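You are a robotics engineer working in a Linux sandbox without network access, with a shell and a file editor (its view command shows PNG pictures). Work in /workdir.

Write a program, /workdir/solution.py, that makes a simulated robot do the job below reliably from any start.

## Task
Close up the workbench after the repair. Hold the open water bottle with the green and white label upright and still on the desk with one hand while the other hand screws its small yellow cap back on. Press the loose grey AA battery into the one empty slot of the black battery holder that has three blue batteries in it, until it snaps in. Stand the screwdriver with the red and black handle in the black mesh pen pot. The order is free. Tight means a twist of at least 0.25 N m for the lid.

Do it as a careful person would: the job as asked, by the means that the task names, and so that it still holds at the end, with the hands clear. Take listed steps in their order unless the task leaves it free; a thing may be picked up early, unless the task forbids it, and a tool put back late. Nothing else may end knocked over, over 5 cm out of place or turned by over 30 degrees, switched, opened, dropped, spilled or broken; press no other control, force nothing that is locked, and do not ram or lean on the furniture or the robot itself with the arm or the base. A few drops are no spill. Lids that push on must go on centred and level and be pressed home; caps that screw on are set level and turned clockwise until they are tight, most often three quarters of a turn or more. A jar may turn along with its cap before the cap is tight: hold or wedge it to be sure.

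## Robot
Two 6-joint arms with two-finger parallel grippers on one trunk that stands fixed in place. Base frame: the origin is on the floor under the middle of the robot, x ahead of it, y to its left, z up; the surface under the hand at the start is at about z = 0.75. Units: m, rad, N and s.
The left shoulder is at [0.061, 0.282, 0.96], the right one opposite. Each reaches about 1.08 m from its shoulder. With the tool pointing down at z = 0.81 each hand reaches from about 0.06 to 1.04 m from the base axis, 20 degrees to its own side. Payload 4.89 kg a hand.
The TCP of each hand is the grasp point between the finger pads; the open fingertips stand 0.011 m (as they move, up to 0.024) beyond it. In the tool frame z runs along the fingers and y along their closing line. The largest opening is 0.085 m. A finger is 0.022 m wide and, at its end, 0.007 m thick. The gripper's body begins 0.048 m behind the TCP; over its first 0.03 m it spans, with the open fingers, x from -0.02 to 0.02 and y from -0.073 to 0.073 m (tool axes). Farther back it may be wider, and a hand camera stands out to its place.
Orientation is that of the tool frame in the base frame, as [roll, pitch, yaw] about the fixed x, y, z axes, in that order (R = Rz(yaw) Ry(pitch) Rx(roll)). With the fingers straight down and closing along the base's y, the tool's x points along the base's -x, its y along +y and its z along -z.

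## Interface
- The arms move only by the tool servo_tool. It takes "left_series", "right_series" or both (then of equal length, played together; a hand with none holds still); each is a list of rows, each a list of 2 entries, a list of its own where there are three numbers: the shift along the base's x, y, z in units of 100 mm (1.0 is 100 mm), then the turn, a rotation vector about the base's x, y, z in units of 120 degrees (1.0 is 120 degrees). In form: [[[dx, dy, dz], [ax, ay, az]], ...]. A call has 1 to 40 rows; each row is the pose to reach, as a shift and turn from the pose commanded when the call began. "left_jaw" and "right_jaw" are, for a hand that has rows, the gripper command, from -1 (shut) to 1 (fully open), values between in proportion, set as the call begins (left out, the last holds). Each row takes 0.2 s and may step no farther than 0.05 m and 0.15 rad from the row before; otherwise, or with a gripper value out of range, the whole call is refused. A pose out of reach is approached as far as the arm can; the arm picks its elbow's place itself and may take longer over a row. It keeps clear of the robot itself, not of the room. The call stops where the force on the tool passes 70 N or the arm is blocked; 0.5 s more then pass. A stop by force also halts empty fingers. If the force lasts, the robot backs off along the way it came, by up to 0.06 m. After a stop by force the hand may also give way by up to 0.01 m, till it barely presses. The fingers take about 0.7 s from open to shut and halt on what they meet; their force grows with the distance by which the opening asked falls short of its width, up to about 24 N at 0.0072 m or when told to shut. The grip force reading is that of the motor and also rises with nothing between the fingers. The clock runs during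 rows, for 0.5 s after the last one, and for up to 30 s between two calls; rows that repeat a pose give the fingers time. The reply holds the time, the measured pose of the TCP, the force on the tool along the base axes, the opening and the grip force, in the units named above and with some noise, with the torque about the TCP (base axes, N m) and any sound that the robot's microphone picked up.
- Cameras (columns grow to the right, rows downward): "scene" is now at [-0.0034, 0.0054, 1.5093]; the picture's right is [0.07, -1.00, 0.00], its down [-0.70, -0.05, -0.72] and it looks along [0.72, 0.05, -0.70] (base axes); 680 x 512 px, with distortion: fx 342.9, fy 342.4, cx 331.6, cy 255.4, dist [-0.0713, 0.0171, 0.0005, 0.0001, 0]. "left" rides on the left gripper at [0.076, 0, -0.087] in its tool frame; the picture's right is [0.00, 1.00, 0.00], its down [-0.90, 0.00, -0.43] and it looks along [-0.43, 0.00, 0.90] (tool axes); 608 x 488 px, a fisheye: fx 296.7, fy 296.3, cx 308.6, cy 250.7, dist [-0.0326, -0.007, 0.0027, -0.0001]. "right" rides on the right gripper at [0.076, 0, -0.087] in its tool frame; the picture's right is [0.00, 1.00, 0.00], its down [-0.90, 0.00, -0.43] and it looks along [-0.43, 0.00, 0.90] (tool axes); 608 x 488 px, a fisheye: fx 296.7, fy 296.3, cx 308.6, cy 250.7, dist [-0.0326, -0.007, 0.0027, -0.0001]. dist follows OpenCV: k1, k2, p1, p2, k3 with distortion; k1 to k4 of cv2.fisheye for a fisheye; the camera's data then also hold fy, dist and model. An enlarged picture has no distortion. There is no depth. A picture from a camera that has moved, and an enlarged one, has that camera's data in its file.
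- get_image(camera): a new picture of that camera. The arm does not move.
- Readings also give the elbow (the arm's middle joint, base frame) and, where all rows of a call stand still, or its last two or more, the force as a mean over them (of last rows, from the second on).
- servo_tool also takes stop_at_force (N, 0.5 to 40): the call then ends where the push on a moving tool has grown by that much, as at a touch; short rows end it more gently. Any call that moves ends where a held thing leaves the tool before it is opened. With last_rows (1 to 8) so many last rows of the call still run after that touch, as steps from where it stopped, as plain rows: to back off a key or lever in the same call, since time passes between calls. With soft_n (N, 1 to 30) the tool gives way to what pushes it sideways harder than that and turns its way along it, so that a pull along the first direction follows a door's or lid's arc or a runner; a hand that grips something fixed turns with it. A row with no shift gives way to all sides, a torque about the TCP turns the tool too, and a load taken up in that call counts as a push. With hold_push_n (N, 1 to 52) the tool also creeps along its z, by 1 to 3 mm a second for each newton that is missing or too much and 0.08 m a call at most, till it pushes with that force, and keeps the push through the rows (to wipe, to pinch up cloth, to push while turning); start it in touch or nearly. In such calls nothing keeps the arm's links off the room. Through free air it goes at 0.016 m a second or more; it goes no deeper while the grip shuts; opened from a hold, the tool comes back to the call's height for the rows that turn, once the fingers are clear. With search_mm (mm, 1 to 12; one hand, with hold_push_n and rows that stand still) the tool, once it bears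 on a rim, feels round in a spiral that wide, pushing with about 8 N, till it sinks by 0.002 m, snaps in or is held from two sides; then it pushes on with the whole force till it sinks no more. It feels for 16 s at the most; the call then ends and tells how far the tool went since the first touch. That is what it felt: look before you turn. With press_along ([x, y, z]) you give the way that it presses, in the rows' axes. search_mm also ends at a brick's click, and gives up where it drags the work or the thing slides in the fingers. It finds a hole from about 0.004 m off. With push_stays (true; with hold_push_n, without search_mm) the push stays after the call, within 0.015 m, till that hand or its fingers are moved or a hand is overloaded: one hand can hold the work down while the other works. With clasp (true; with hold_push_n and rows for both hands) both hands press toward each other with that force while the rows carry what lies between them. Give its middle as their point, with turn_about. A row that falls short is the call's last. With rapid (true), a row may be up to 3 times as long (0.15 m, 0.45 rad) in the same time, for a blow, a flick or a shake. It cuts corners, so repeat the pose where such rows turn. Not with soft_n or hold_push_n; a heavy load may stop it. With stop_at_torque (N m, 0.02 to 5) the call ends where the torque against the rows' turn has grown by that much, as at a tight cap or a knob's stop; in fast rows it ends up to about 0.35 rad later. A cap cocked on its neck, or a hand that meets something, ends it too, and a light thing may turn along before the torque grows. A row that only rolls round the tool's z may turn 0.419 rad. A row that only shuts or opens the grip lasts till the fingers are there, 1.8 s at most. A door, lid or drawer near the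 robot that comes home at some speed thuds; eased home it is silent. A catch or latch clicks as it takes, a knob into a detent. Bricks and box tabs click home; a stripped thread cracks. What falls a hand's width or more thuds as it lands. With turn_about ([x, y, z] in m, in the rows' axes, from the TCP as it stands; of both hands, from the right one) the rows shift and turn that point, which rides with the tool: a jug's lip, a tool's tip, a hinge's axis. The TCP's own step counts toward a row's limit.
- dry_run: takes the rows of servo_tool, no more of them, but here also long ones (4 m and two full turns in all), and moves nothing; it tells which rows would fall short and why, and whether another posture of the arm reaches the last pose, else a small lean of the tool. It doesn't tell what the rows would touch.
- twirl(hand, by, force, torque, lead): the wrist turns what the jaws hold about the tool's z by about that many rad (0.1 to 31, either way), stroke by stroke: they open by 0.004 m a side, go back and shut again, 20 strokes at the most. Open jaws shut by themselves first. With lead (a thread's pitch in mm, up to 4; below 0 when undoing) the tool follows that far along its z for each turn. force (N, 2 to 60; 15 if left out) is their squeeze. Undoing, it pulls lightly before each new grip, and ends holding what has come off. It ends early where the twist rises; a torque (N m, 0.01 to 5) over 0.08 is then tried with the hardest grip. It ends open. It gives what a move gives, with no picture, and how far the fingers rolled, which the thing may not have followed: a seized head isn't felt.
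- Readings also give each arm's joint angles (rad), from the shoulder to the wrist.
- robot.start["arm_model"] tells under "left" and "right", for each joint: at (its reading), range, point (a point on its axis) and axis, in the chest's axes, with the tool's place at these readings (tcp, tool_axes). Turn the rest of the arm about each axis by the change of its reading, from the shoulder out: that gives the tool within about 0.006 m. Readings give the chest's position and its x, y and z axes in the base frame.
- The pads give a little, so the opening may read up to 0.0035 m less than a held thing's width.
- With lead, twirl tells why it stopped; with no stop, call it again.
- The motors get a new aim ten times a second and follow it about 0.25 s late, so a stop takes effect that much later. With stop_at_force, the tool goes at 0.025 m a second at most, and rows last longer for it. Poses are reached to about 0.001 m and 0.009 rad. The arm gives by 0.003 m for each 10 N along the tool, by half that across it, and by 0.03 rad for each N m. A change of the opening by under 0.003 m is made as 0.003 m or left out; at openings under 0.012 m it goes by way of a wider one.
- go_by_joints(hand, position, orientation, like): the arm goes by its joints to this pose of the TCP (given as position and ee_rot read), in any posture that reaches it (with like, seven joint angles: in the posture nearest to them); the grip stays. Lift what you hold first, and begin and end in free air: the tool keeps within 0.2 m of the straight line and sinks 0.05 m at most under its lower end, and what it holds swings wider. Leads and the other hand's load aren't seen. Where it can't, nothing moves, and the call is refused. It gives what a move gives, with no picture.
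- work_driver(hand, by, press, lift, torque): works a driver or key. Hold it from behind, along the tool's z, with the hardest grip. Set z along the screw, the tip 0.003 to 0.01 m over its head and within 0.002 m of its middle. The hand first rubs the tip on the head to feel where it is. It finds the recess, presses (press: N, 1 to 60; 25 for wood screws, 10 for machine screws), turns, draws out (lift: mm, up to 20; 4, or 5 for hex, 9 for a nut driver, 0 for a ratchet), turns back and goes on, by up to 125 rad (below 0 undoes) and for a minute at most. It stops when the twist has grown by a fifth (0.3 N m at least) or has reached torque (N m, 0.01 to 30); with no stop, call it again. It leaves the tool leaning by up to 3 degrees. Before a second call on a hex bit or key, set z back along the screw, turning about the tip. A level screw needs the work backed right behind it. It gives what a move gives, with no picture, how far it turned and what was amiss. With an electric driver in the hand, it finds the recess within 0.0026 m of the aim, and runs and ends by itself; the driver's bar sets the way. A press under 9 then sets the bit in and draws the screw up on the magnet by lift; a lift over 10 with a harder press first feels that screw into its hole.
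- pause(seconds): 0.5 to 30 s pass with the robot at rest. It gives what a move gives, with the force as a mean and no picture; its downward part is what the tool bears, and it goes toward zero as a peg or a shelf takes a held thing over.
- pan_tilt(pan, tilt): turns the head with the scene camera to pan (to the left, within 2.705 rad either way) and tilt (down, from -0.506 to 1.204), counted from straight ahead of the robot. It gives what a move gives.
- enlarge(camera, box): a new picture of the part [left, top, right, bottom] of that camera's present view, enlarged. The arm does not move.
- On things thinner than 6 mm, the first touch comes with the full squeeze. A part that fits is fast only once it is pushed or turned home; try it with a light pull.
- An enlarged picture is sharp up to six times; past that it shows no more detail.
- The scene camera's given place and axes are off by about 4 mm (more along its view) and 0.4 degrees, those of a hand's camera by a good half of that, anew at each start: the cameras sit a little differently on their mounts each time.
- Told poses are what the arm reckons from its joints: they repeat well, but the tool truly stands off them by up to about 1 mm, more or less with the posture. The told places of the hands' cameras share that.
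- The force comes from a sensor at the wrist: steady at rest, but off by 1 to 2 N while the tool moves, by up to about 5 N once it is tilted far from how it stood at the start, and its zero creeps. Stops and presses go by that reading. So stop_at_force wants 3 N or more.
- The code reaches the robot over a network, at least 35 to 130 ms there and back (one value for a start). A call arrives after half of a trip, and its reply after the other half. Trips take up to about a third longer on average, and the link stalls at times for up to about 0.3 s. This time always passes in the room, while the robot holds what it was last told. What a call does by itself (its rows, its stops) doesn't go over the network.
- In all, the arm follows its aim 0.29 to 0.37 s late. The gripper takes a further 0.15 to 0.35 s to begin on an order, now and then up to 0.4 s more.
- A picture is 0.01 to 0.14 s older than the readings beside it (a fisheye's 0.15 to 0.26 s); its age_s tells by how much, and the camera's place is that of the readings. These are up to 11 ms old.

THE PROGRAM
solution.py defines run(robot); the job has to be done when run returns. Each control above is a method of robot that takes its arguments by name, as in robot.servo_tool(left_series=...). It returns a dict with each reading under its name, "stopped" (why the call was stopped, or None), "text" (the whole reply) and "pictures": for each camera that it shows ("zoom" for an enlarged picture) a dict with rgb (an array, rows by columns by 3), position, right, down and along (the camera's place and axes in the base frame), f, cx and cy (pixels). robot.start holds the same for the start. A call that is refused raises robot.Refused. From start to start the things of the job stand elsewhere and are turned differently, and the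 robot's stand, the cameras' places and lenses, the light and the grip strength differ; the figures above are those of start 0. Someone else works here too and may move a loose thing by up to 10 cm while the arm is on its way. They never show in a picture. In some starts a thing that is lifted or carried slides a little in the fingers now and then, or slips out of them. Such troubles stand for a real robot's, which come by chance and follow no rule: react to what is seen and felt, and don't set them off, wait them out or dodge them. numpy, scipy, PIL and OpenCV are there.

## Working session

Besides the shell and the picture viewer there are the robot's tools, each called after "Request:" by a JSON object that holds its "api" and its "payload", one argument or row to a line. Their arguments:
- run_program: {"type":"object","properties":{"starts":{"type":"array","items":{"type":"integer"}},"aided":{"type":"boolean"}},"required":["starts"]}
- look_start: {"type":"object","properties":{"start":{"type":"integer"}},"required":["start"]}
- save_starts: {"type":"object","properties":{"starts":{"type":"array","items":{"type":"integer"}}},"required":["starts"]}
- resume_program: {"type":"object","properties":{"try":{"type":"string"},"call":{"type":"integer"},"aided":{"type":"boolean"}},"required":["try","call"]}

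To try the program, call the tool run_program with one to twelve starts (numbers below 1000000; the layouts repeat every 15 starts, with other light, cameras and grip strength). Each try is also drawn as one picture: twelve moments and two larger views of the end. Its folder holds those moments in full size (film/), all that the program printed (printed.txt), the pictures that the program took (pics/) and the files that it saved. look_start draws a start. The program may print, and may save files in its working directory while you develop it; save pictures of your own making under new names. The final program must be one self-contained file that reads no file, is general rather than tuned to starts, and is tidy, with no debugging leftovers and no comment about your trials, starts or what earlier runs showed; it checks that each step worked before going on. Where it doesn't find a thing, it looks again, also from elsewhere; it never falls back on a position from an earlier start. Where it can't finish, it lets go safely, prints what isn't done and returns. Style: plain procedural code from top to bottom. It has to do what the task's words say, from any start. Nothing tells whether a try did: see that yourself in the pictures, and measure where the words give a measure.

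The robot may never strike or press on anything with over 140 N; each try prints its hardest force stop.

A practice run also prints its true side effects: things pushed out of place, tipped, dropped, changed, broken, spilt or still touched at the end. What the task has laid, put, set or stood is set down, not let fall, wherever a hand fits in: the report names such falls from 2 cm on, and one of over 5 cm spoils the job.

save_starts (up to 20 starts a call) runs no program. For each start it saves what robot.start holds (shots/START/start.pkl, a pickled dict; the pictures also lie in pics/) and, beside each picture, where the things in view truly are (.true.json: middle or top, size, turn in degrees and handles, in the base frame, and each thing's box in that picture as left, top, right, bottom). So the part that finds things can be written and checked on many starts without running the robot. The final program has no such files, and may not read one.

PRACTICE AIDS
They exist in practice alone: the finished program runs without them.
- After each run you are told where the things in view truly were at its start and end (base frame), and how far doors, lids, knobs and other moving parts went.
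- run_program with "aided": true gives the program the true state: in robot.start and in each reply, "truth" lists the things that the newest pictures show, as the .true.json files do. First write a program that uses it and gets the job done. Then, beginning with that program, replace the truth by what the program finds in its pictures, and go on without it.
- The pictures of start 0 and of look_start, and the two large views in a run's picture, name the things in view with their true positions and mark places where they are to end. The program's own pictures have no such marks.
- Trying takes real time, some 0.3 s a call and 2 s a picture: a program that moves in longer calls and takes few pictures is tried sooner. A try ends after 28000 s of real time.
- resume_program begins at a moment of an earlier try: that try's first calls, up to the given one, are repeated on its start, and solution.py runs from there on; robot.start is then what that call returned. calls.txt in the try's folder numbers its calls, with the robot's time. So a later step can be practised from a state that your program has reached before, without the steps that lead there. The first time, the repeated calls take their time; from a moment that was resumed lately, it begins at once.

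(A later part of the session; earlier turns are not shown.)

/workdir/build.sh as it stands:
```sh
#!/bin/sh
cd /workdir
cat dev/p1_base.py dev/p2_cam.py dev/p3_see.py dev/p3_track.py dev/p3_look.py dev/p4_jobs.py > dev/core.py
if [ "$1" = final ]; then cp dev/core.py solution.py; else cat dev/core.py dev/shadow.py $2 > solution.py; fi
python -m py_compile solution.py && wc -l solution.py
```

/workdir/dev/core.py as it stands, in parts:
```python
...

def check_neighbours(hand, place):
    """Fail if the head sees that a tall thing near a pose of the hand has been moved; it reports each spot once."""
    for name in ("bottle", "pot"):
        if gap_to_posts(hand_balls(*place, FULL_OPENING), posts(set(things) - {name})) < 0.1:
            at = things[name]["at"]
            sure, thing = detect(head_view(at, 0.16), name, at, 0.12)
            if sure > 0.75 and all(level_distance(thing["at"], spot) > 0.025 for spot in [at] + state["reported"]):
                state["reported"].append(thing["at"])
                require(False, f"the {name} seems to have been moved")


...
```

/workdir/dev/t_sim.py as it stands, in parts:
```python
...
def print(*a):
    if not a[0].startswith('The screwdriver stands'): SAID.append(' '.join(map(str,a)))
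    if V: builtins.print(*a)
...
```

View /workdir/runs/043_start147/end.png

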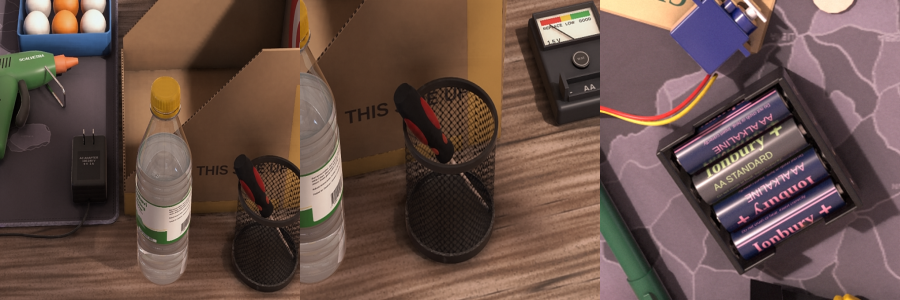

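Request:
{"api": "resume_program", "payload": {
  "try": "041_start145",
  "call": 246,
  "aided": true
}}

```text
start 145: the program ran to its end; ended at 519 s after 18 calls; force stops 0; side effects: none; picture: runs/044_start145/film.png
truly, at the start (base frame, m): water bottle middle [0.456, 0.016, 0.856], turned -28.0 degrees; spare holder's second slot middle [0.822, 0.322, 0.76], turned 122.0 degrees; cross-head screwdriver middle [0.497, -0.344, 0.759], turned -119.0 degrees; pen pot middle [0.504, -0.142, 0.799], turned 4.0 degrees; target box middle [0.683, -0.17, 0.851], turned -90.0 degrees; near flywheel middle [0.626, 0.524, 0.9], turned to -0.0 degrees (shut 0.0, open 360.0); jumper wire middle [0.615, 0.441, 0.83]; jumper wire middle [0.607, 0.457, 0.833]; test button middle [0.616, -0.385, 0.771], slid to -0.0 (shut 0.0, open 0.002)
truly, at the end (base frame, m): water bottle middle [0.456, 0.015, 0.856], turned -29.0 degrees; spare holder's second slot middle [0.822, 0.322, 0.76], turned 122.0 degrees; cross-head screwdriver middle [0.508, -0.138, 0.816], turned 75.0 degrees; pen pot middle [0.504, -0.142, 0.799], turned 4.0 degrees; far flywheel middle [0.731, 0.524, 0.902], turned to -0.0 degrees (shut 0.0, open 360.0); servo lead middle [0.801, 0.273, 0.768]; tape measure hook middle [0.899, 0.326, 0.773], slid to -0.0 (shut 0.0, open 0.058); servo lead middle [0.8, 0.271, 0.768]; AA battery middle [0.834, 0.33, 0.762], turned -58.0 degrees; AA battery middle [0.822, 0.322, 0.762], turned 121.0 degrees; AA battery middle [0.809, 0.314, 0.762], turned -58.0 degrees; AA battery middle [0.847, 0.338, 0.762], turned 122.0 degrees; tape measure lock middle [0.892, 0.384, 0.773], slid to 0.0 (shut 0.0, open 0.008); near flywheel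 middle [0.626, 0.524, 0.9], turned to -0.0 degrees (shut 0.0, open 360.0); spare battery holder middle [0.828, 0.326, 0.761], turned -58.0 degrees; tape measure middle [0.926, 0.356, 0.776], turned -104.0 degrees
truly, parts that move: near flywheel turns from 0 (shut) to 360 (open) degrees: -0 at the start, -0 to -0 on the way, -0 at the end; test button slides from 0 (shut) to 2 (open) mm: -0 at the start, -0 to -0 on the way, -0 at the end; launcher turret turns from 0 (shut) to 30 (open) degrees: 0 at the start, 0 to 0 on the way, 0 at the end; far flywheel turns from 0 (shut) to 360 (open) degrees: -0 at the start, -0 to -0 on the way, -0 at the end; tape measure hook slides from 0 (shut) to 58 (open) mm: -0 at the start, -0 to -0 on the way, -0 at the end; tape measure lock slides from 0 (shut) to 8 (open) mm: 0 at the start, 0 to 0 on the way, 0 at the end
AA battery [0.822, 0.322, 0.762] 121.0 1
cross-head screwdriver [0.508, -0.138, 0.816] 75.0 58
slot [0.822, 0.322, 0.76] bottle [0.456 0.015 0.856]
```

Request:
{"api": "resume_program", "payload": {
  "try": "041_start146",
  "call": 242,
  "aided": true
}}

```text
start 146: the program ran to its end; ended at 530 s after 18 calls; force stops 0; side effects: none; picture: runs/045_start146/film.png
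truly, at the start (base frame, m): water bottle middle [0.441, -0.094, 0.856], turned 85.0 degrees; cross-head screwdriver middle [0.433, -0.322, 0.759], turned -45.0 degrees; pen pot middle [0.59, -0.309, 0.799], turned -33.0 degrees; AA battery middle [0.57, 0.23, 0.757], turned -90.0 degrees; target box middle [0.783, -0.12, 0.851], turned -90.0 degrees; lid middle [0.51, -0.01, 0.756], turned -90.0 degrees; adapter cord middle [0.655, 0.234, 0.752]; test button middle [0.716, -0.335, 0.771], slid to -0.0 (shut 0.0, open 0.002); battery tester middle [0.725, -0.335, 0.767], turned -90.0 degrees; 9 volt adapter middle [0.722, 0.045, 0.776], turned -90.0 degrees
truly, at the end (base frame, m): water bottle middle [0.442, -0.094, 0.856], turned 85.0 degrees; spare holder's second slot middle [0.922, 0.372, 0.76], turned 122.0 degrees; cross-head screwdriver middle [0.592, -0.306, 0.815], turned 84.0 degrees; pen pot middle [0.59, -0.309, 0.799], turned -33.0 degrees; far flywheel middle [0.831, 0.574, 0.902], turned to -0.0 degrees (shut 0.0, open 360.0); near flywheel middle [0.726, 0.574, 0.9], turned to -0.0 degrees (shut 0.0, open 360.0); jumper wire middle [0.715, 0.491, 0.83]; jumper wire middle [0.707, 0.507, 0.833]; launcher turret middle [0.778, 0.683, 0.974], turned to 0.0 degrees (shut 0.0, open 30.0); sensor lead middle [0.786, 0.464, 0.78]; sensor lead middle [0.784, 0.464, 0.78]; sensor lead middle [0.782, 0.464, 0.78]; servo lead middle [0.901, 0.323, 0.768]; servo lead middle [0.9, 0.321, 0.768]; sensor lead middle [0.779, 0.464, 0.779]; ultrasonic sensor middle [0.824, 0.405, 0.762], turned -170.0 degrees
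truly, parts that move: test button slides from 0 (shut) to 2 (open) mm: -0 at the start, -0 to -0 on the way, -0 at the end; near flywheel turns from 0 (shut) to 360 (open) degrees: -0 at the start, -0 to -0 on the way, -0 at the end; launcher turret turns from 0 (shut) to 30 (open) degrees: 0 at the start, 0 to 0 on the way, 0 at the end; far flywheel turns from 0 (shut) to 360 (open) degrees: -0 at the start, -0 to -0 on the way, -0 at the end
lid [0.442, -0.094, 0.96] 31.0 0
cross-head screwdriver [0.592, -0.306, 0.815] 84.0 58
slot [0.922, 0.372, 0.76] bottle [ 0.442 -0.094  0.856]
```

Request:
{"api": "resume_program", "payload": {
  "try": "041_start148",
  "call": 244,
  "aided": true
}}

```text
start 148: the program ran to its end; ended at 535 s after 18 calls; force stops 0; side effects: none; picture: runs/046_start148/film.png
truly, at the start (base frame, m): water bottle middle [0.395, 0.084, 0.856], turned -179.0 degrees; spare holder's second slot middle [0.722, 0.322, 0.76], turned 122.0 degrees; cross-head screwdriver middle [0.232, -0.238, 0.759], turned 61.0 degrees; pen pot middle [0.317, -0.442, 0.799], turned -137.0 degrees; target box middle [0.583, -0.17, 0.851], turned -90.0 degrees; test button middle [0.516, -0.385, 0.771], slid to -0.0 (shut 0.0, open 0.002); battery tester middle [0.525, -0.385, 0.767], turned -90.0 degrees; near flywheel middle [0.526, 0.524, 0.9], turned to -0.0 degrees (shut 0.0, open 360.0); jumper wire middle [0.515, 0.441, 0.83]; battery charger middle [0.67, -0.385, 0.766], turned -90.0 degrees; jumper wire middle [0.507, 0.457, 0.833]; hot glue stick middle [0.568, 0.261, 0.763], turned -16.0 degrees; hot glue stick middle [0.571, 0.273, 0.763], turned -16.0 degrees; rechargeable AA battery middle [0.51, -0.48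, 0.761], turned 0.0 degrees; far flywheel middle [0.631, 0.524, 0.902], turned to -0.0 degrees (shut 0.0, open 360.0); hot glue stick middle [0.574, 0.285, 0.763], turned -16.0 degrees
truly, at the end (base frame, m): water bottle middle [0.395, 0.084, 0.856], turned 178.0 degrees; spare holder's second slot middle [0.722, 0.322, 0.76], turned 122.0 degrees; cross-head screwdriver middle [0.315, -0.438, 0.816], turned 92.0 degrees; pen pot middle [0.317, -0.442, 0.799], turned -137.0 degrees; far flywheel middle [0.631, 0.524, 0.902], turned to -0.0 degrees (shut 0.0, open 360.0); servo lead middle [0.701, 0.273, 0.768]; tape measure hook middle [0.799, 0.326, 0.773], slid to -0.0 (shut 0.0, open 0.058); servo lead middle [0.7, 0.271, 0.768]; AA battery middle [0.734, 0.33, 0.762], turned -58.0 degrees; AA battery middle [0.722, 0.322, 0.762], turned 121.0 degrees; AA battery middle [0.709, 0.314, 0.762], turned -58.0 degrees; AA battery middle [0.747, 0.338, 0.762], turned 122.0 degrees; tape measure lock middle [0.792, 0.384, 0.773], slid to 0.0 (shut 0.0, open 0.008); near flywheel middle [0.526, 0.524, 0.9], turned to -0.0 degrees (shut 0.0, open 360.0); spare battery holder middle [0.728, 0.326, 0.761], turned -58.0 degrees; tape measure middle [0.826, 0.356, 0.776], turned -104.0 degrees
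truly, parts that move: test button slides from 0 (shut) to 2 (open) mm: -0 at the start, -0 to -0 on the way, -0 at the end; near flywheel turns from 0 (shut) to 360 (open) degrees: -0 at the start, -0 to -0 on the way, -0 at the end; far flywheel turns from 0 (shut) to 360 (open) degrees: -0 at the start, -0 to -0 on the way, -0 at the end; launcher turret turns from 0 (shut) to 30 (open) degrees: 0 at the start, 0 to 0 on the way, 0 at the end; tape measure hook slides from 0 (shut) to 58 (open) mm: -0 at the start, -0 to -0 on the way, -0 at the end; tape measure lock slides from 0 (shut) to 8 (open) mm: 0 at the start, 0 to 0 on the way, 0 at the end
AA battery [0.722, 0.322, 0.762] 121.0 26
cross-head screwdriver [0.315, -0.438, 0.816] 92.0 58
slot [0.722, 0.322, 0.76] bottle [0.395 0.084 0.856]
```

Request:
{"api": "resume_program", "payload": {
  "try": "041_start149",
  "call": 247,
  "aided": true
}}

```text
start 149: the program ran to its end; ended at 532 s after 18 calls; force stops 0; side effects: none; picture: runs/047_start149/film.png
truly, at the start (base frame, m): water bottle middle [0.596, 0.082, 0.856], turned -32.0 degrees; cross-head screwdriver middle [0.444, -0.341, 0.759], turned 67.0 degrees; pen pot middle [0.595, -0.306, 0.799], turned -52.0 degrees; AA battery middle [0.57, 0.23, 0.757], turned -90.0 degrees
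truly, at the end (base frame, m): water bottle middle [0.596, 0.081, 0.856], turned -33.0 degrees; spare holder's second slot middle [0.922, 0.372, 0.76], turned 122.0 degrees; cross-head screwdriver middle [0.6, -0.307, 0.816], turned -37.0 degrees; pen pot middle [0.595, -0.306, 0.799], turned -52.0 degrees; far flywheel middle [0.831, 0.574, 0.902], turned to -0.0 degrees (shut 0.0, open 360.0); near flywheel middle [0.726, 0.574, 0.9], turned to -0.0 degrees (shut 0.0, open 360.0); jumper wire middle [0.715, 0.491, 0.83]; jumper wire middle [0.707, 0.507, 0.833]; launcher turret middle [0.778, 0.683, 0.974], turned to 0.0 degrees (shut 0.0, open 30.0); sensor lead middle [0.786, 0.464, 0.78]; sensor lead middle [0.784, 0.464, 0.78]; sensor lead middle [0.782, 0.464, 0.78]; servo lead middle [0.901, 0.323, 0.768]; servo lead middle [0.9, 0.321, 0.768]; sensor lead middle [0.779, 0.464, 0.779]; ultrasonic sensor middle [0.824, 0.405, 0.762], turned -170.0 degrees
truly, parts that move: near flywheel turns from 0 (shut) to 360 (open) degrees: -0 at the start, -0 to -0 on the way, -0 at the end; launcher turret turns from 0 (shut) to 30 (open) degrees: 0 at the start, 0 to 0 on the way, 0 at the end; test button slides from 0 (shut) to 2 (open) mm: -0 at the start, -0 to -0 on the way, -0 at the end; far flywheel turns from 0 (shut) to 360 (open) degrees: -0 at the start, -0 to -0 on the way, -0 at the end
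cross-head screwdriver [0.6, -0.307, 0.816] -37.0 58
slot [0.922, 0.372, 0.76] bottle [0.596 0.081 0.856]
```

Request:
{"api": "resume_program", "payload": {
  "try": "041_start150",
  "call": 255,
  "aided": true
}}

```text
start 150: the program ran to its end; ended at 536 s after 18 calls; force stops 0; side effects: none; picture: runs/048_start150/film.png
truly, at the start (base frame, m): water bottle middle [0.572, 0.132, 0.856], turned -77.0 degrees; cross-head screwdriver middle [0.52, -0.352, 0.759], turned 107.0 degrees; pen pot middle [0.589, -0.075, 0.799], turned -18.0 degrees; target box middle [0.783, -0.12, 0.851], turned -90.0 degrees; test button middle [0.716, -0.335, 0.771], slid to -0.0 (shut 0.0, open 0.002); battery tester middle [0.725, -0.335, 0.767], turned -90.0 degrees; lid middle [0.51, -0.01, 0.756], turned -90.0 degrees; AA battery middle [0.57, 0.23, 0.757], turned -90.0 degrees; rechargeable AA battery middle [0.71, -0.43, 0.761], turned 0.0 degrees; rechargeable AA battery middle [0.71, -0.45, 0.761], turned 0.0 degrees
truly, at the end (base frame, m): water bottle middle [0.572, 0.132, 0.856], turned -76.0 degrees; spare holder's second slot middle [0.921, 0.373, 0.76], turned 122.0 degrees; cross-head screwdriver middle [0.593, -0.074, 0.815], turned 37.0 degrees; pen pot middle [0.589, -0.075, 0.799], turned -18.0 degrees; far flywheel middle [0.831, 0.574, 0.902], turned to -0.0 degrees (shut 0.0, open 360.0); near flywheel middle [0.726, 0.574, 0.9], turned to -0.0 degrees (shut 0.0, open 360.0); jumper wire middle [0.715, 0.491, 0.83]; jumper wire middle [0.707, 0.507, 0.833]; launcher turret middle [0.778, 0.683, 0.974], turned to 0.0 degrees (shut 0.0, open 30.0); sensor lead middle [0.786, 0.464, 0.78]; sensor lead middle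 [0.784, 0.464, 0.78]; sensor lead middle [0.782, 0.464, 0.78]; servo lead middle [0.901, 0.323, 0.768]; servo lead middle [0.9, 0.321, 0.768]; sensor lead middle [0.779, 0.464, 0.779]; ultrasonic sensor middle [0.824, 0.405, 0.762], turned -170.0 degrees
truly, parts that move: test button slides from 0 (shut) to 2 (open) mm: -0 at the start, -0 to -0 on the way, -0 at the end; near flywheel turns from 0 (shut) to 360 (open) degrees: -0 at the start, -0 to -0 on the way, -0 at the end; launcher turret turns from 0 (shut) to 30 (open) degrees: 0 at the start, 0 to 0 on the way, 0 at the end; far flywheel turns from 0 (shut) to 360 (open) degrees: -0 at the start, -0 to -0 on the way, -0 at the end
lid [0.572, 0.132, 0.96] 93.0 0
cross-head screwdriver [0.593, -0.074, 0.815] 37.0 58
slot [0.921, 0.373, 0.76] bottle [0.572 0.132 0.856]
```

Request:
{"api": "resume_program", "payload": {
  "try": "041_start151",
  "call": 258,
  "aided": true
}}

```text
start 151: the program ran to its end; ended at 546 s after 18 calls; force stops 0; side effects: none; picture: runs/049_start151/film.png
truly, at the start (base frame, m): water bottle middle [0.483, -0.114, 0.856], turned -25.0 degrees; spare holder's second slot middle [0.822, 0.273, 0.76], turned 122.0 degrees; cross-head screwdriver middle [0.39, -0.416, 0.759], turned 85.0 degrees; pen pot middle [0.493, -0.257, 0.799], turned 94.0 degrees; adapter cord middle [0.555, 0.134, 0.752]; AA battery middle [0.47, 0.13, 0.757], turned -90.0 degrees; jumper wire middle [0.615, 0.391, 0.83]; jumper wire middle [0.607, 0.407, 0.833]; hot glue stick middle [0.668, 0.212, 0.763], turned -16.0 degrees; hot glue stick middle [0.671, 0.223, 0.763], turned -16.0 degrees; hot glue stick middle [0.674, 0.235, 0.763], turned -16.0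 degrees; near flywheel middle [0.625, 0.474, 0.9], turned to -0.0 degrees (shut 0.0, open 360.0); jumper wire middle [0.646, 0.29, 0.762]; opened glue stick pack middle [0.675, 0.249, 0.76], turned -106.0 degrees; jumper wire middle [0.602, 0.308, 0.755]; barrel plug middle [0.581, 0.341, 0.758], turned -178.0 degrees
truly, at the end (base frame, m): water bottle middle [0.482, -0.114, 0.856], turned -25.0 degrees; spare holder's second slot middle [0.822, 0.273, 0.76], turned 122.0 degrees; cross-head screwdriver middle [0.494, -0.253, 0.815], turned 91.0 degrees; pen pot middle [0.493, -0.257, 0.799], turned 94.0 degrees; far flywheel middle [0.73, 0.475, 0.902], turned to -0.0 degrees (shut 0.0, open 360.0); servo lead middle [0.801, 0.223, 0.768]; servo lead middle [0.8, 0.221, 0.768]; tape measure hook middle [0.899, 0.276, 0.773], slid to -0.0 (shut 0.0, open 0.058); AA battery middle [0.834, 0.28, 0.762], turned -58.0 degrees; AA battery middle [0.822, 0.273, 0.762], turned 122.0 degrees; AA battery middle [0.809, 0.265, 0.762], turned -58.0 degrees; AA battery middle [0.847, 0.288, 0.762], turned 122.0 degrees; tape measure lock middle [0.892, 0.334, 0.773], slid to 0.0 (shut 0.0, open 0.008); near flywheel middle [0.625, 0.474, 0.9], turned to -0.0 degrees (shut 0.0, open 360.0); spare battery holder middle [0.828, 0.276, 0.761], turned -58.0 degrees; wired servo with a white horn middle [0.767, 0.26, 0.76], turned 43.0 degrees
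truly, parts that move: near flywheel turns from 0 (shut) to 360 (open) degrees: -0 at the start, -0 to -0 on the way, -0 at the end; launcher turret turns from 0 (shut) to 30 (open) degrees: 0 at the start, 0 to 0 on the way, 0 at the end; far flywheel turns from 0 (shut) to 360 (open) degrees: -0 at the start, -0 to -0 on the way, -0 at the end; test button slides from 0 (shut) to 2 (open) mm: -0 at the start, -0 to -0 on the way, -0 at the end; tape measure lock slides from 0 (shut) to 8 (open) mm: 0 at the start, 0 to 0 on the way, 0 at the end; tape measure hook slides from 0 (shut) to 58 (open) mm: -0 at the start, -0 to -0 on the way, -0 at the end
lid [0.482, -0.114, 0.96] 30.0 0
AA battery [0.822, 0.273, 0.762] 122.0 4
cross-head screwdriver [0.494, -0.253, 0.815] 91.0 58
slot [0.822, 0.273, 0.76] bottle [ 0.482 -0.114  0.856]
```

Request:
{"api": "resume_program", "payload": {
  "try": "041_start152",
  "call": 242,
  "aided": true
}}

```text
start 152: the program ran to its end; ended at 536 s after 18 calls; force stops 0; side effects: none; picture: runs/050_start152/film.png
truly, at the start (base frame, m): water bottle middle [0.578, -0.053, 0.856], turned -10.0 degrees; cross-head screwdriver middle [0.487, -0.337, 0.759], turned -113.0 degrees; pen pot middle [0.608, -0.229, 0.799], turned 9.0 degrees; AA battery middle [0.57, 0.23, 0.757], turned -90.0 degrees
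truly, at the end (base frame, m): water bottle middle [0.578, -0.053, 0.856], turned -11.0 degrees; spare holder's second slot middle [0.922, 0.372, 0.76], turned 122.0 degrees; cross-head screwdriver middle [0.609, -0.225, 0.815], turned 73.0 degrees; pen pot middle [0.608, -0.229, 0.799], turned 9.0 degrees; far flywheel middle [0.831, 0.574, 0.902], turned to -0.0 degrees (shut 0.0, open 360.0); near flywheel middle [0.726, 0.574, 0.9], turned to -0.0 degrees (shut 0.0, open 360.0); jumper wire middle [0.715, 0.491, 0.83]; jumper wire middle [0.707, 0.507, 0.833]; launcher turret middle [0.778, 0.683, 0.974], turned to 0.0 degrees (shut 0.0, open 30.0); sensor lead middle [0.786, 0.464, 0.78]; sensor lead middle [0.784, 0.464, 0.78]; sensor lead middle [0.782, 0.464, 0.78]; servo lead middle [0.901, 0.323, 0.768]; servo lead middle [0.9, 0.321, 0.768]; sensor lead middle [0.779, 0.464, 0.779]; ultrasonic sensor middle [0.824, 0.405, 0.762], turned -170.0 degrees
truly, parts that move: near flywheel turns from 0 (shut) to 360 (open) degrees: -0 at the start, -0 to -0 on the way, -0 at the end; launcher turret turns from 0 (shut) to 30 (open) degrees: 0 at the start, 0 to 0 on the way, 0 at the end; test button slides from 0 (shut) to 2 (open) mm: -0 at the start, -0 to -0 on the way, -0 at the end; far flywheel turns from 0 (shut) to 360 (open) degrees: -0 at the start, -0 to -0 on the way, -0 at the end; tape measure hook slides from 0 (shut) to 58 (open) mm: -0 at the start, -0 to -0 on the way, -0 at the end
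cross-head screwdriver [0.609, -0.225, 0.815] 73.0 70
slot [0.922, 0.372, 0.76] bottle [ 0.578 -0.053  0.856]
```

Request:
{"api": "resume_program", "payload": {
  "try": "041_start153",
  "call": 258,
  "aided": true
}}

```text
start 153: the program ran to its end; ended at 561 s after 18 calls; force stops 0; side effects: none; picture: runs/051_start153/film.png
truly, at the start (base frame, m): water bottle middle [0.456, -0.107, 0.856], turned -147.0 degrees; spare holder's second slot middle [0.772, 0.372, 0.76], turned 122.0 degrees; cross-head screwdriver middle [0.304, -0.224, 0.759], turned -113.0 degrees; pen pot middle [0.456, -0.355, 0.799], turned 117.0 degrees; glue gun middle [0.675, 0.145, 0.771], turned -78.0 degrees; 9 volt adapter middle [0.572, 0.045, 0.776], turned -90.0 degrees; target box middle [0.633, -0.12, 0.851], turned -90.0 degrees; hot glue stick middle [0.618, 0.311, 0.763], turned -16.0 degrees; adapter cord middle [0.505, 0.234, 0.752]; hot glue stick middle [0.621, 0.323, 0.763], turned -16.0 degrees; hot glue stick middle [0.624, 0.335, 0.763], turned -16.0 degrees; table tennis ball middle [0.792, 0.128, 0.777], turned -90.0 degrees; test button middle [0.566, -0.335, 0.771], slid to -0.0 (shut 0.0, open 0.002); opened glue stick pack middle [0.625, 0.349, 0.76], turned -106.0 degrees; AA battery middle [0.42, 0.23, 0.757], turned -90.0 degrees; table tennis ball middle [0.792, 0.085, 0.777], turned -90.0 degrees
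truly, at the end (base frame, m): water bottle middle [0.457, -0.106, 0.856], turned -146.0 degrees; spare holder's second slot middle [0.771, 0.372, 0.76], turned 122.0 degrees; cross-head screwdriver middle [0.455, -0.351, 0.815], turned 89.0 degrees; pen pot middle [0.456, -0.355, 0.799], turned 117.0 degrees; far flywheel middle [0.681, 0.574, 0.902], turned to -0.0 degrees (shut 0.0, open 360.0); servo lead middle [0.751, 0.323, 0.768]; tape measure hook middle [0.849, 0.376, 0.773], slid to -0.0 (shut 0.0, open 0.058); servo lead middle [0.75, 0.321, 0.768]; AA battery middle [0.784, 0.38, 0.762], turned -58.0 degrees; AA battery middle [0.772, 0.372, 0.762], turned 121.0 degrees; AA battery middle [0.759, 0.364, 0.762], turned -58.0 degrees; AA battery middle [0.797, 0.388, 0.762], turned 122.0 degrees; tape measure lock middle [0.842, 0.434, 0.773], slid to 0.0 (shut 0.0, open 0.008); near flywheel middle [0.576, 0.574, 0.9], turned to -0.0 degrees (shut 0.0, open 360.0); spare battery holder middle [0.778, 0.376, 0.761], turned -58.0 degrees; tape measure middle [0.876, 0.406, 0.776], turned -104.0 degrees
truly, parts that move: test button slides from 0 (shut) to 2 (open) mm: -0 at the start, -0 to -0 on the way, -0 at the end; near flywheel turns from 0 (shut) to 360 (open) degrees: -0 at the start, -0 to -0 on the way, -0 at the end; launcher turret turns from 0 (shut) to 30 (open) degrees: 0 at the start, 0 to 0 on the way, 0 at the end; far flywheel turns from 0 (shut) to 360 (open) degrees: -0 at the start, -0 to -0 on the way, -0 at the end; tape measure hook slides from 0 (shut) to 58 (open) mm: -0 at the start, -0 to -0 on the way, -0 at the end; tape measure lock slides from 0 (shut) to 8 (open) mm: 0 at the start, 0 to 0 on the way, 0 at the end
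lid [0.457, -0.106, 0.96] -8.0 0
AA battery [0.772, 0.372, 0.762] 121.0 2
cross-head screwdriver [0.455, -0.351, 0.815] 89.0 57
slot [0.771, 0.372, 0.76] bottle [ 0.457 -0.106  0.856]
```

Request:
{"api": "resume_program", "payload": {
  "try": "041_start154",
  "call": 261,
  "aided": true
}}

```text
start 154: the program ran to its end; ended at 552 s after 18 calls; force stops 0; side effects: none; picture: runs/052_start154/film.png
truly, at the start (base frame, m): water bottle middle [0.3, 0.112, 0.856], turned 91.0 degrees; spare holder's second slot middle [0.772, 0.322, 0.76], turned 122.0 degrees; cross-head screwdriver middle [0.289, -0.295, 0.759], turned 99.0 degrees; pen pot middle [0.396, -0.411, 0.799], turned 100.0 degrees; target box middle [0.633, -0.17, 0.851], turned -90.0 degrees; test button middle [0.566, -0.385, 0.771], slid to -0.0 (shut 0.0, open 0.002); battery tester middle [0.575, -0.385, 0.767], turned -90.0 degrees; battery charger middle [0.72, -0.385, 0.766], turned -90.0 degrees; 9 volt adapter middle [0.572, -0.005, 0.776], turned -90.0 degrees; adapter cord middle [0.505, 0.184, 0.752]; rechargeable AA battery middle [0.56, -0.48, 0.761], turned 0.0 degrees; hot glue stick middle [0.618, 0.261, 0.763], turned -16.0 degrees; craft stick middle [0.814, -0.204, 0.757], turned -88.0 degrees; AA battery middle [0.42, 0.18, 0.757], turned -90.0 degrees; hot glue stick middle [0.621, 0.273, 0.763], turned -16.0 degrees; rechargeable AA battery middle [0.56, -0.5, 0.761], turned 0.0 degrees
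truly, at the end (base frame, m): water bottle middle [0.298, 0.112, 0.856], turned 86.0 degrees; spare holder's second slot middle [0.772, 0.322, 0.76], turned 122.0 degrees; cross-head screwdriver middle [0.394, -0.407, 0.816], turned 91.0 degrees; pen pot middle [0.396, -0.411, 0.799], turned 100.0 degrees; far flywheel middle [0.681, 0.524, 0.902], turned to -0.0 degrees (shut 0.0, open 360.0); servo lead middle [0.751, 0.273, 0.768]; tape measure hook middle [0.849, 0.326, 0.773], slid to -0.0 (shut 0.0, open 0.058); servo lead middle [0.75, 0.271, 0.768]; AA battery middle [0.784, 0.33, 0.762], turned -58.0 degrees; AA battery middle [0.772, 0.322, 0.762], turned 121.0 degrees; AA battery middle [0.759, 0.314, 0.762], turned -58.0 degrees; AA battery middle [0.797, 0.338, 0.762], turned 122.0 degrees; tape measure lock middle [0.842, 0.384, 0.773], slid to 0.0 (shut 0.0, open 0.008); near flywheel middle [0.576, 0.524, 0.9], turned to -0.0 degrees (shut 0.0, open 360.0); spare battery holder middle [0.778, 0.326, 0.761], turned -58.0 degrees; tape measure middle [0.876, 0.356, 0.776], turned -104.0 degrees
truly, parts that move: test button slides from 0 (shut) to 2 (open) mm: -0 at the start, -0 to -0 on the way, -0 at the end; near flywheel turns from 0 (shut) to 360 (open) degrees: -0 at the start, -0 to -0 on the way, -0 at the end; launcher turret turns from 0 (shut) to 30 (open) degrees: 0 at the start, 0 to 0 on the way, 0 at the end; far flywheel turns from 0 (shut) to 360 (open) degrees: -0 at the start, -0 to -0 on the way, -0 at the end; tape measure lock slides from 0 (shut) to 8 (open) mm: 0 at the start, 0 to 0 on the way, 0 at the end; tape measure hook slides from 0 (shut) to 58 (open) mm: -0 at the start, -0 to -0 on the way, -0 at the end
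AA battery [0.772, 0.322, 0.762] 121.0 2
cross-head screwdriver [0.394, -0.407, 0.816] 91.0 58
slot [0.772, 0.322, 0.76] bottle [0.298 0.112 0.856]
```

Request:
{"api": "resume_program", "payload": {
  "try": "041_start155",
  "call": 246,
  "aided": true
}}

```text
start 155: the program ran to its end; ended at 540 s after 18 calls; force stops 0; side effects: none; picture: runs/053_start155/film.png
truly, at the start (base frame, m): water bottle middle [0.443, 0.039, 0.856], turned 134.0 degrees; spare holder's second slot middle [0.772, 0.322, 0.76], turned 122.0 degrees; cross-head screwdriver middle [0.268, -0.232, 0.759], turned 82.0 degrees; pen pot middle [0.344, -0.528, 0.799], turned 32.0 degrees; target box middle [0.633, -0.17, 0.851], turned -90.0 degrees; test button middle [0.566, -0.385, 0.771], slid to -0.0 (shut 0.0, open 0.002); battery tester middle [0.575, -0.385, 0.767], turned -90.0 degrees; battery charger middle [0.72, -0.385, 0.766], turned -90.0 degrees; rechargeable AA battery middle [0.56, -0.48, 0.761], turned 0.0 degrees; dead battery tub middle [0.66, -0.53, 0.77], turned -90.0 degrees; rechargeable AA battery middle [0.56, -0.5, 0.761], turned 0.0 degrees; AA battery middle [0.56, -0.52, 0.761], turned 0.0 degrees; AA battery middle [0.56, -0.54, 0.761], turned 0.0 degrees; battery tray middle [0.56, -0.53, 0.76], turned -90.0 degrees; motor driver board middle [0.88, -0.67, 0.993], turned -154.0 degrees; battery charger cord middle [0.853, -0.407, 0.767]
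truly, at the end (base frame, m): water bottle middle [0.443, 0.039, 0.856], turned 134.0 degrees; spare holder's second slot middle [0.772, 0.322, 0.76], turned 122.0 degrees; cross-head screwdriver middle [0.341, -0.524, 0.815], turned 95.0 degrees; pen pot middle [0.344, -0.528, 0.799], turned 32.0 degrees; far flywheel middle [0.681, 0.524, 0.902], turned to -0.0 degrees (shut 0.0, open 360.0); servo lead middle [0.751, 0.273, 0.768]; tape measure hook middle [0.849, 0.326, 0.773], slid to -0.0 (shut 0.0, open 0.058); servo lead middle [0.75, 0.271, 0.768]; AA battery middle [0.772, 0.322, 0.762], turned 122.0 degrees; AA battery middle [0.784, 0.33, 0.762], turned -58.0 degrees; AA battery middle [0.759, 0.314, 0.762], turned -58.0 degrees; AA battery middle [0.797, 0.338, 0.762], turned 122.0 degrees; tape measure lock middle [0.842, 0.384, 0.773], slid to 0.0 (shut 0.0, open 0.008); near flywheel middle [0.576, 0.524, 0.9], turned to -0.0 degrees (shut 0.0, open 360.0); spare battery holder middle [0.778, 0.326, 0.761], turned -58.0 degrees; tape measure middle [0.876, 0.356, 0.776], turned -104.0 degrees
truly, parts that move: test button slides from 0 (shut) to 2 (open) mm: -0 at the start, -0 to -0 on the way, -0 at the end; near flywheel turns from 0 (shut) to 360 (open) degrees: -0 at the start, -0 to -0 on the way, -0 at the end; launcher turret turns from 0 (shut) to 30 (open) degrees: 0 at the start, 0 to 0 on the way, 0 at the end; far flywheel turns from 0 (shut) to 360 (open) degrees: -0 at the start, -0 to -0 on the way, -0 at the end; tape measure hook slides from 0 (shut) to 58 (open) mm: -0 at the start, -0 to -0 on the way, -0 at the end; tape measure lock slides from 0 (shut) to 8 (open) mm: 0 at the start, 0 to 0 on the way, 0 at the end
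AA battery [0.772, 0.322, 0.762] 122.0 12
cross-head screwdriver [0.341, -0.524, 0.815] 95.0 58
slot [0.772, 0.322, 0.76] bottle [0.443 0.039 0.856]
```

Request:
{"api": "resume_program", "payload": {
  "try": "041_start156",
  "call": 257,
  "aided": true
}}

```text
start 156: the program ran to its end; ended at 535 s after 18 calls; force stops 0; side effects: none; picture: runs/054_start156/film.png
truly, at the start (base frame, m): water bottle middle [0.353, 0.085, 0.856], turned 97.0 degrees; spare holder's second slot middle [0.772, 0.323, 0.76], turned 122.0 degrees; cross-head screwdriver middle [0.421, -0.171, 0.759], turned -171.0 degrees; pen pot middle [0.375, -0.273, 0.799], turned 139.0 degrees; near flywheel middle [0.575, 0.524, 0.9], turned to -0.0 degrees (shut 0.0, open 360.0); far flywheel middle [0.68, 0.525, 0.902], turned to -0.0 degrees (shut 0.0, open 360.0); jumper wire middle [0.565, 0.441, 0.83]; jumper wire middle [0.557, 0.457, 0.833]; launcher turret middle [0.628, 0.633, 0.974], turned to 0.0 degrees (shut 0.0, open 30.0); target box middle [0.633, -0.17, 0.851], turned -90.0 degrees; jumper wire middle [0.579, 0.498, 0.81]; sensor lead middle [0.632, 0.414, 0.78]; sensor lead middle [0.634, 0.414, 0.78]; sensor lead middle [0.636, 0.414, 0.78]; sensor lead middle [0.629, 0.414, 0.779]; jumper wire middle [0.596, 0.34, 0.762]
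truly, at the end (base frame, m): water bottle middle [0.352, 0.085, 0.856], turned 96.0 degrees; spare holder's second slot middle [0.772, 0.322, 0.76], turned 122.0 degrees; cross-head screwdriver middle [0.379, -0.273, 0.816], turned -2.0 degrees; pen pot middle [0.375, -0.273, 0.799], turned 140.0 degrees; far flywheel middle [0.68, 0.525, 0.902], turned to -0.0 degrees (shut 0.0, open 360.0); servo lead middle [0.751, 0.273, 0.768]; servo lead middle [0.75, 0.271, 0.768]; tape measure hook middle [0.849, 0.326, 0.773], slid to -0.0 (shut 0.0, open 0.058); AA battery middle [0.772, 0.323, 0.762], turned 123.0 degrees; AA battery middle [0.784, 0.33, 0.762], turned -58.0 degrees; AA battery middle [0.759, 0.315, 0.762], turned -58.0 degrees; AA battery middle [0.797, 0.338, 0.762], turned 122.0 degrees; tape measure lock middle [0.842, 0.384, 0.773], slid to 0.0 (shut 0.0, open 0.008); near flywheel middle [0.575, 0.524, 0.9], turned to -0.0 degrees (shut 0.0, open 360.0); spare battery holder middle [0.778, 0.326, 0.761], turned -58.0 degrees; wired servo with a white horn middle [0.717, 0.31, 0.76], turned 43.0 degrees
truly, parts that move: near flywheel turns from 0 (shut) to 360 (open) degrees: -0 at the start, -0 to -0 on the way, -0 at the end; far flywheel turns from 0 (shut) to 360 (open) degrees: -0 at the start, -0 to -0 on the way, -0 at the end; launcher turret turns from 0 (shut) to 30 (open) degrees: 0 at the start, 0 to 0 on the way, 0 at the end; test button slides from 0 (shut) to 2 (open) mm: -0 at the start, -0 to -0 on the way, -0 at the end; tape measure hook slides from 0 (shut) to 58 (open) mm: -0 at the start, -0 to -0 on the way, -0 at the end; tape measure lock slides from 0 (shut) to 8 (open) mm: 0 at the start, 0 to 0 on the way, 0 at the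 end
AA battery [0.772, 0.323, 0.762] 123.0 8
cross-head screwdriver [0.379, -0.273, 0.816] -2.0 72
slot [0.772, 0.322, 0.76] bottle [0.352 0.085 0.856]
```

```bash
cd /workdir; ./build.sh final; cmp solution.py /tmp/w/final_041.py && echo same; python - <<'E'
import glob,cv2,numpy as np
ims=[]
for f in sorted(glob.glob('runs/0[45]*_start1[45]*/end.png'), key=lambda f:f.split('start')[1]):
    im=cv2.resize(cv2.imread(f),(750,250),interpolation=cv2.INTER_AREA)
    cv2.putText(im,f.split('start')[1][:3],(3,16),0,0.6,(255,255,255),2); ims.append(im)
print(len(ims))
cv2.imwrite('/tmp/w/a.png',np.vstack([np.hstack(ims[i:i+2]) for i in range(0,12,2)]))
E
```

```text
1593 solution.py
same
12
```

View /tmp/w/a.png

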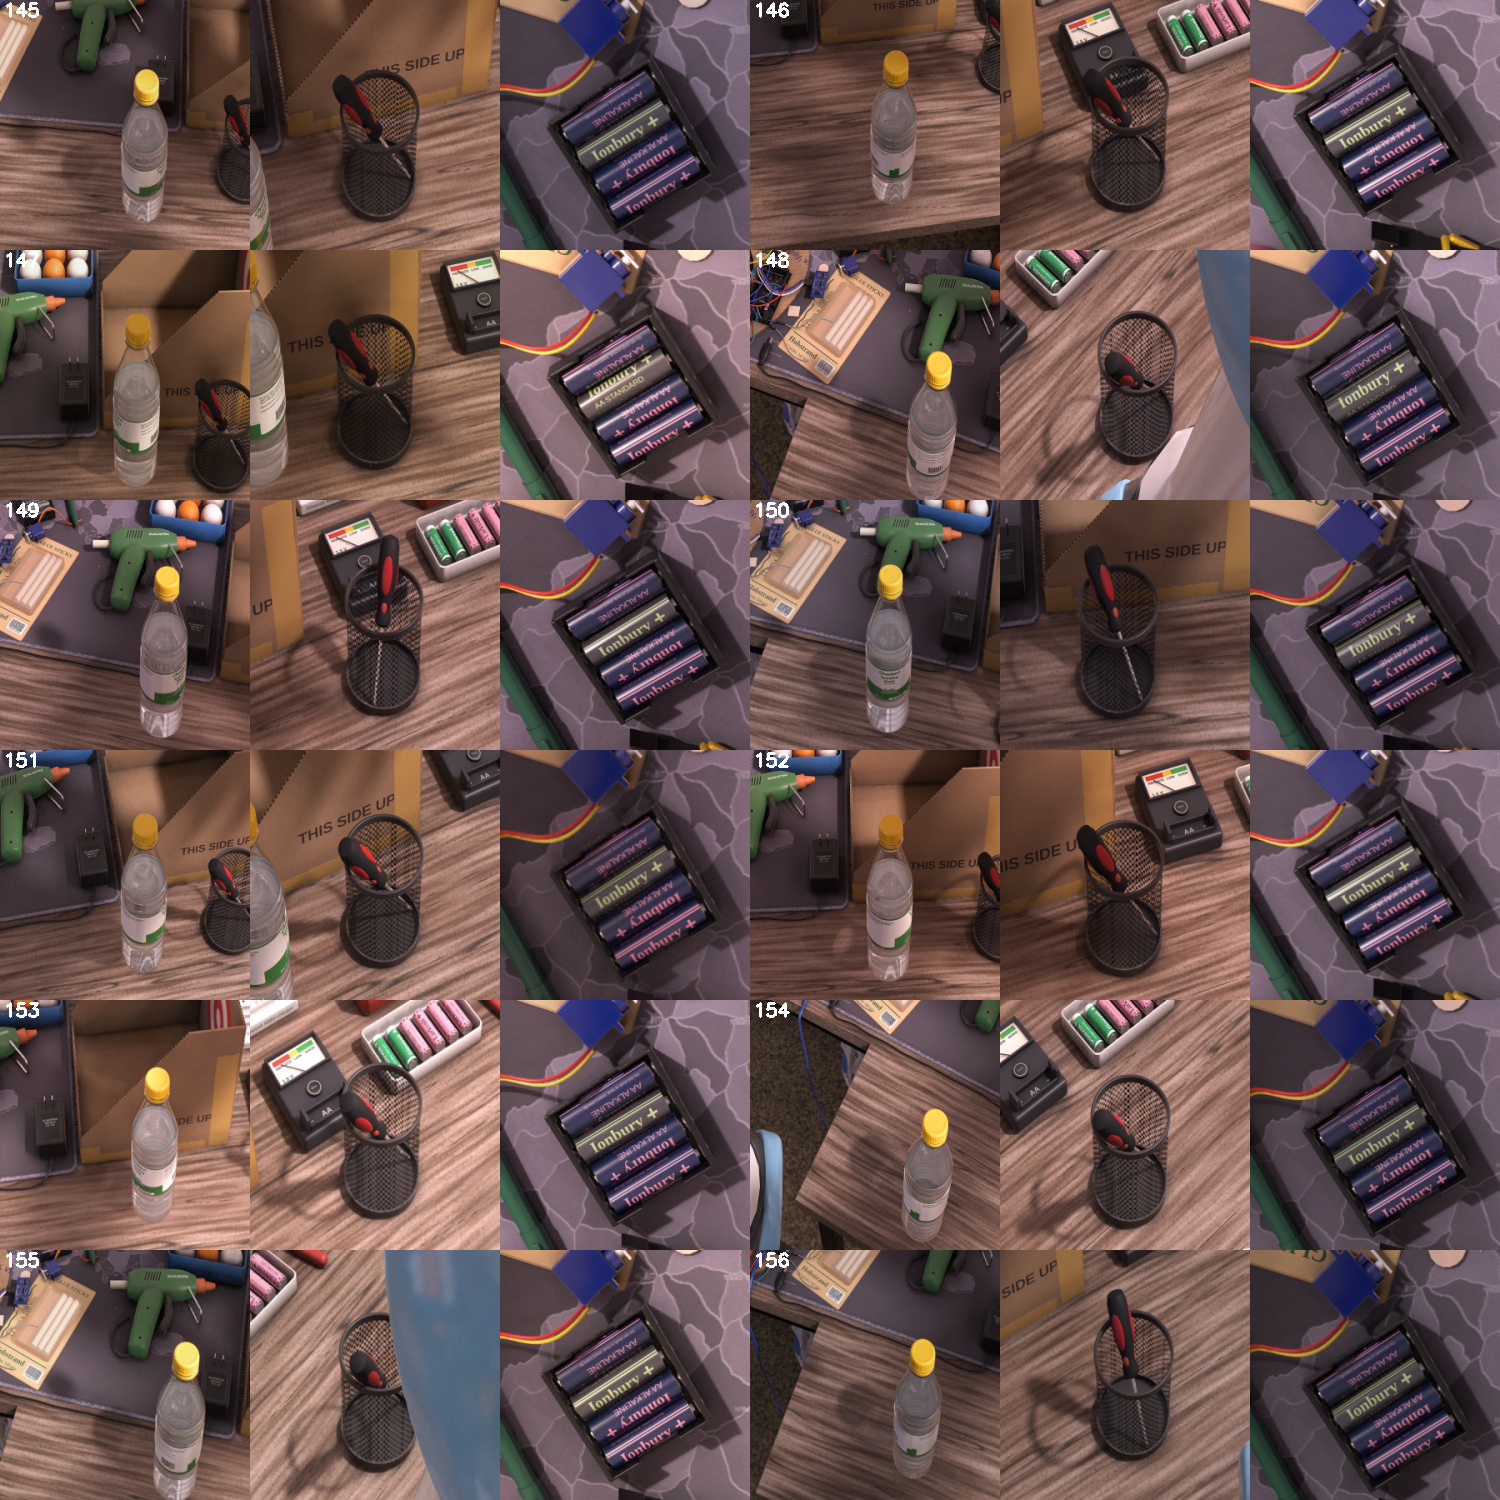

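```bash
cd /workdir; grep -n "check_neighbours" dev/*.py | grep -v core.py; sed -i 's/check_neighbours(hand, /check_neighbours(/' dev/p3_look.py dev/p4_jobs.py; sed -i 's/near a pose of the hand has been moved/near a pose of a hand has been moved/' dev/p3_look.py; ./build.sh final; diff solution.py /tmp/w/final_041.py; cp solution.py /tmp/w/final_055.py
```

```text
dev/p3_look.py:152:def check_neighbours(hand, place):
dev/p3_look.py:166:        check_neighbours(hand, place)
dev/p3_look.py:168:    check_neighbours(hand, place)
dev/p4_jobs.py:538:    check_neighbours(hand, (p, frame))
dev/shadow.py:96:_check = check_neighbours
dev/shadow.py:97:def check_neighbours(hand, place):
1593 solution.py
932,933c932,933
< def check_neighbours(place):
<     """Fail if the head sees that a tall thing near a pose of a hand has been moved; it reports each spot once."""
---
> def check_neighbours(hand, place):
>     """Fail if the head sees that a tall thing near a pose of the hand has been moved; it reports each spot once."""
946c946
<         check_neighbours(place)
---
>         check_neighbours(hand, place)
948c948
<     check_neighbours(place)
---
>     check_neighbours(hand, place)
1523c1523
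<     check_neighbours((p, frame))
---
>     check_neighbours(hand, (p, frame))
```

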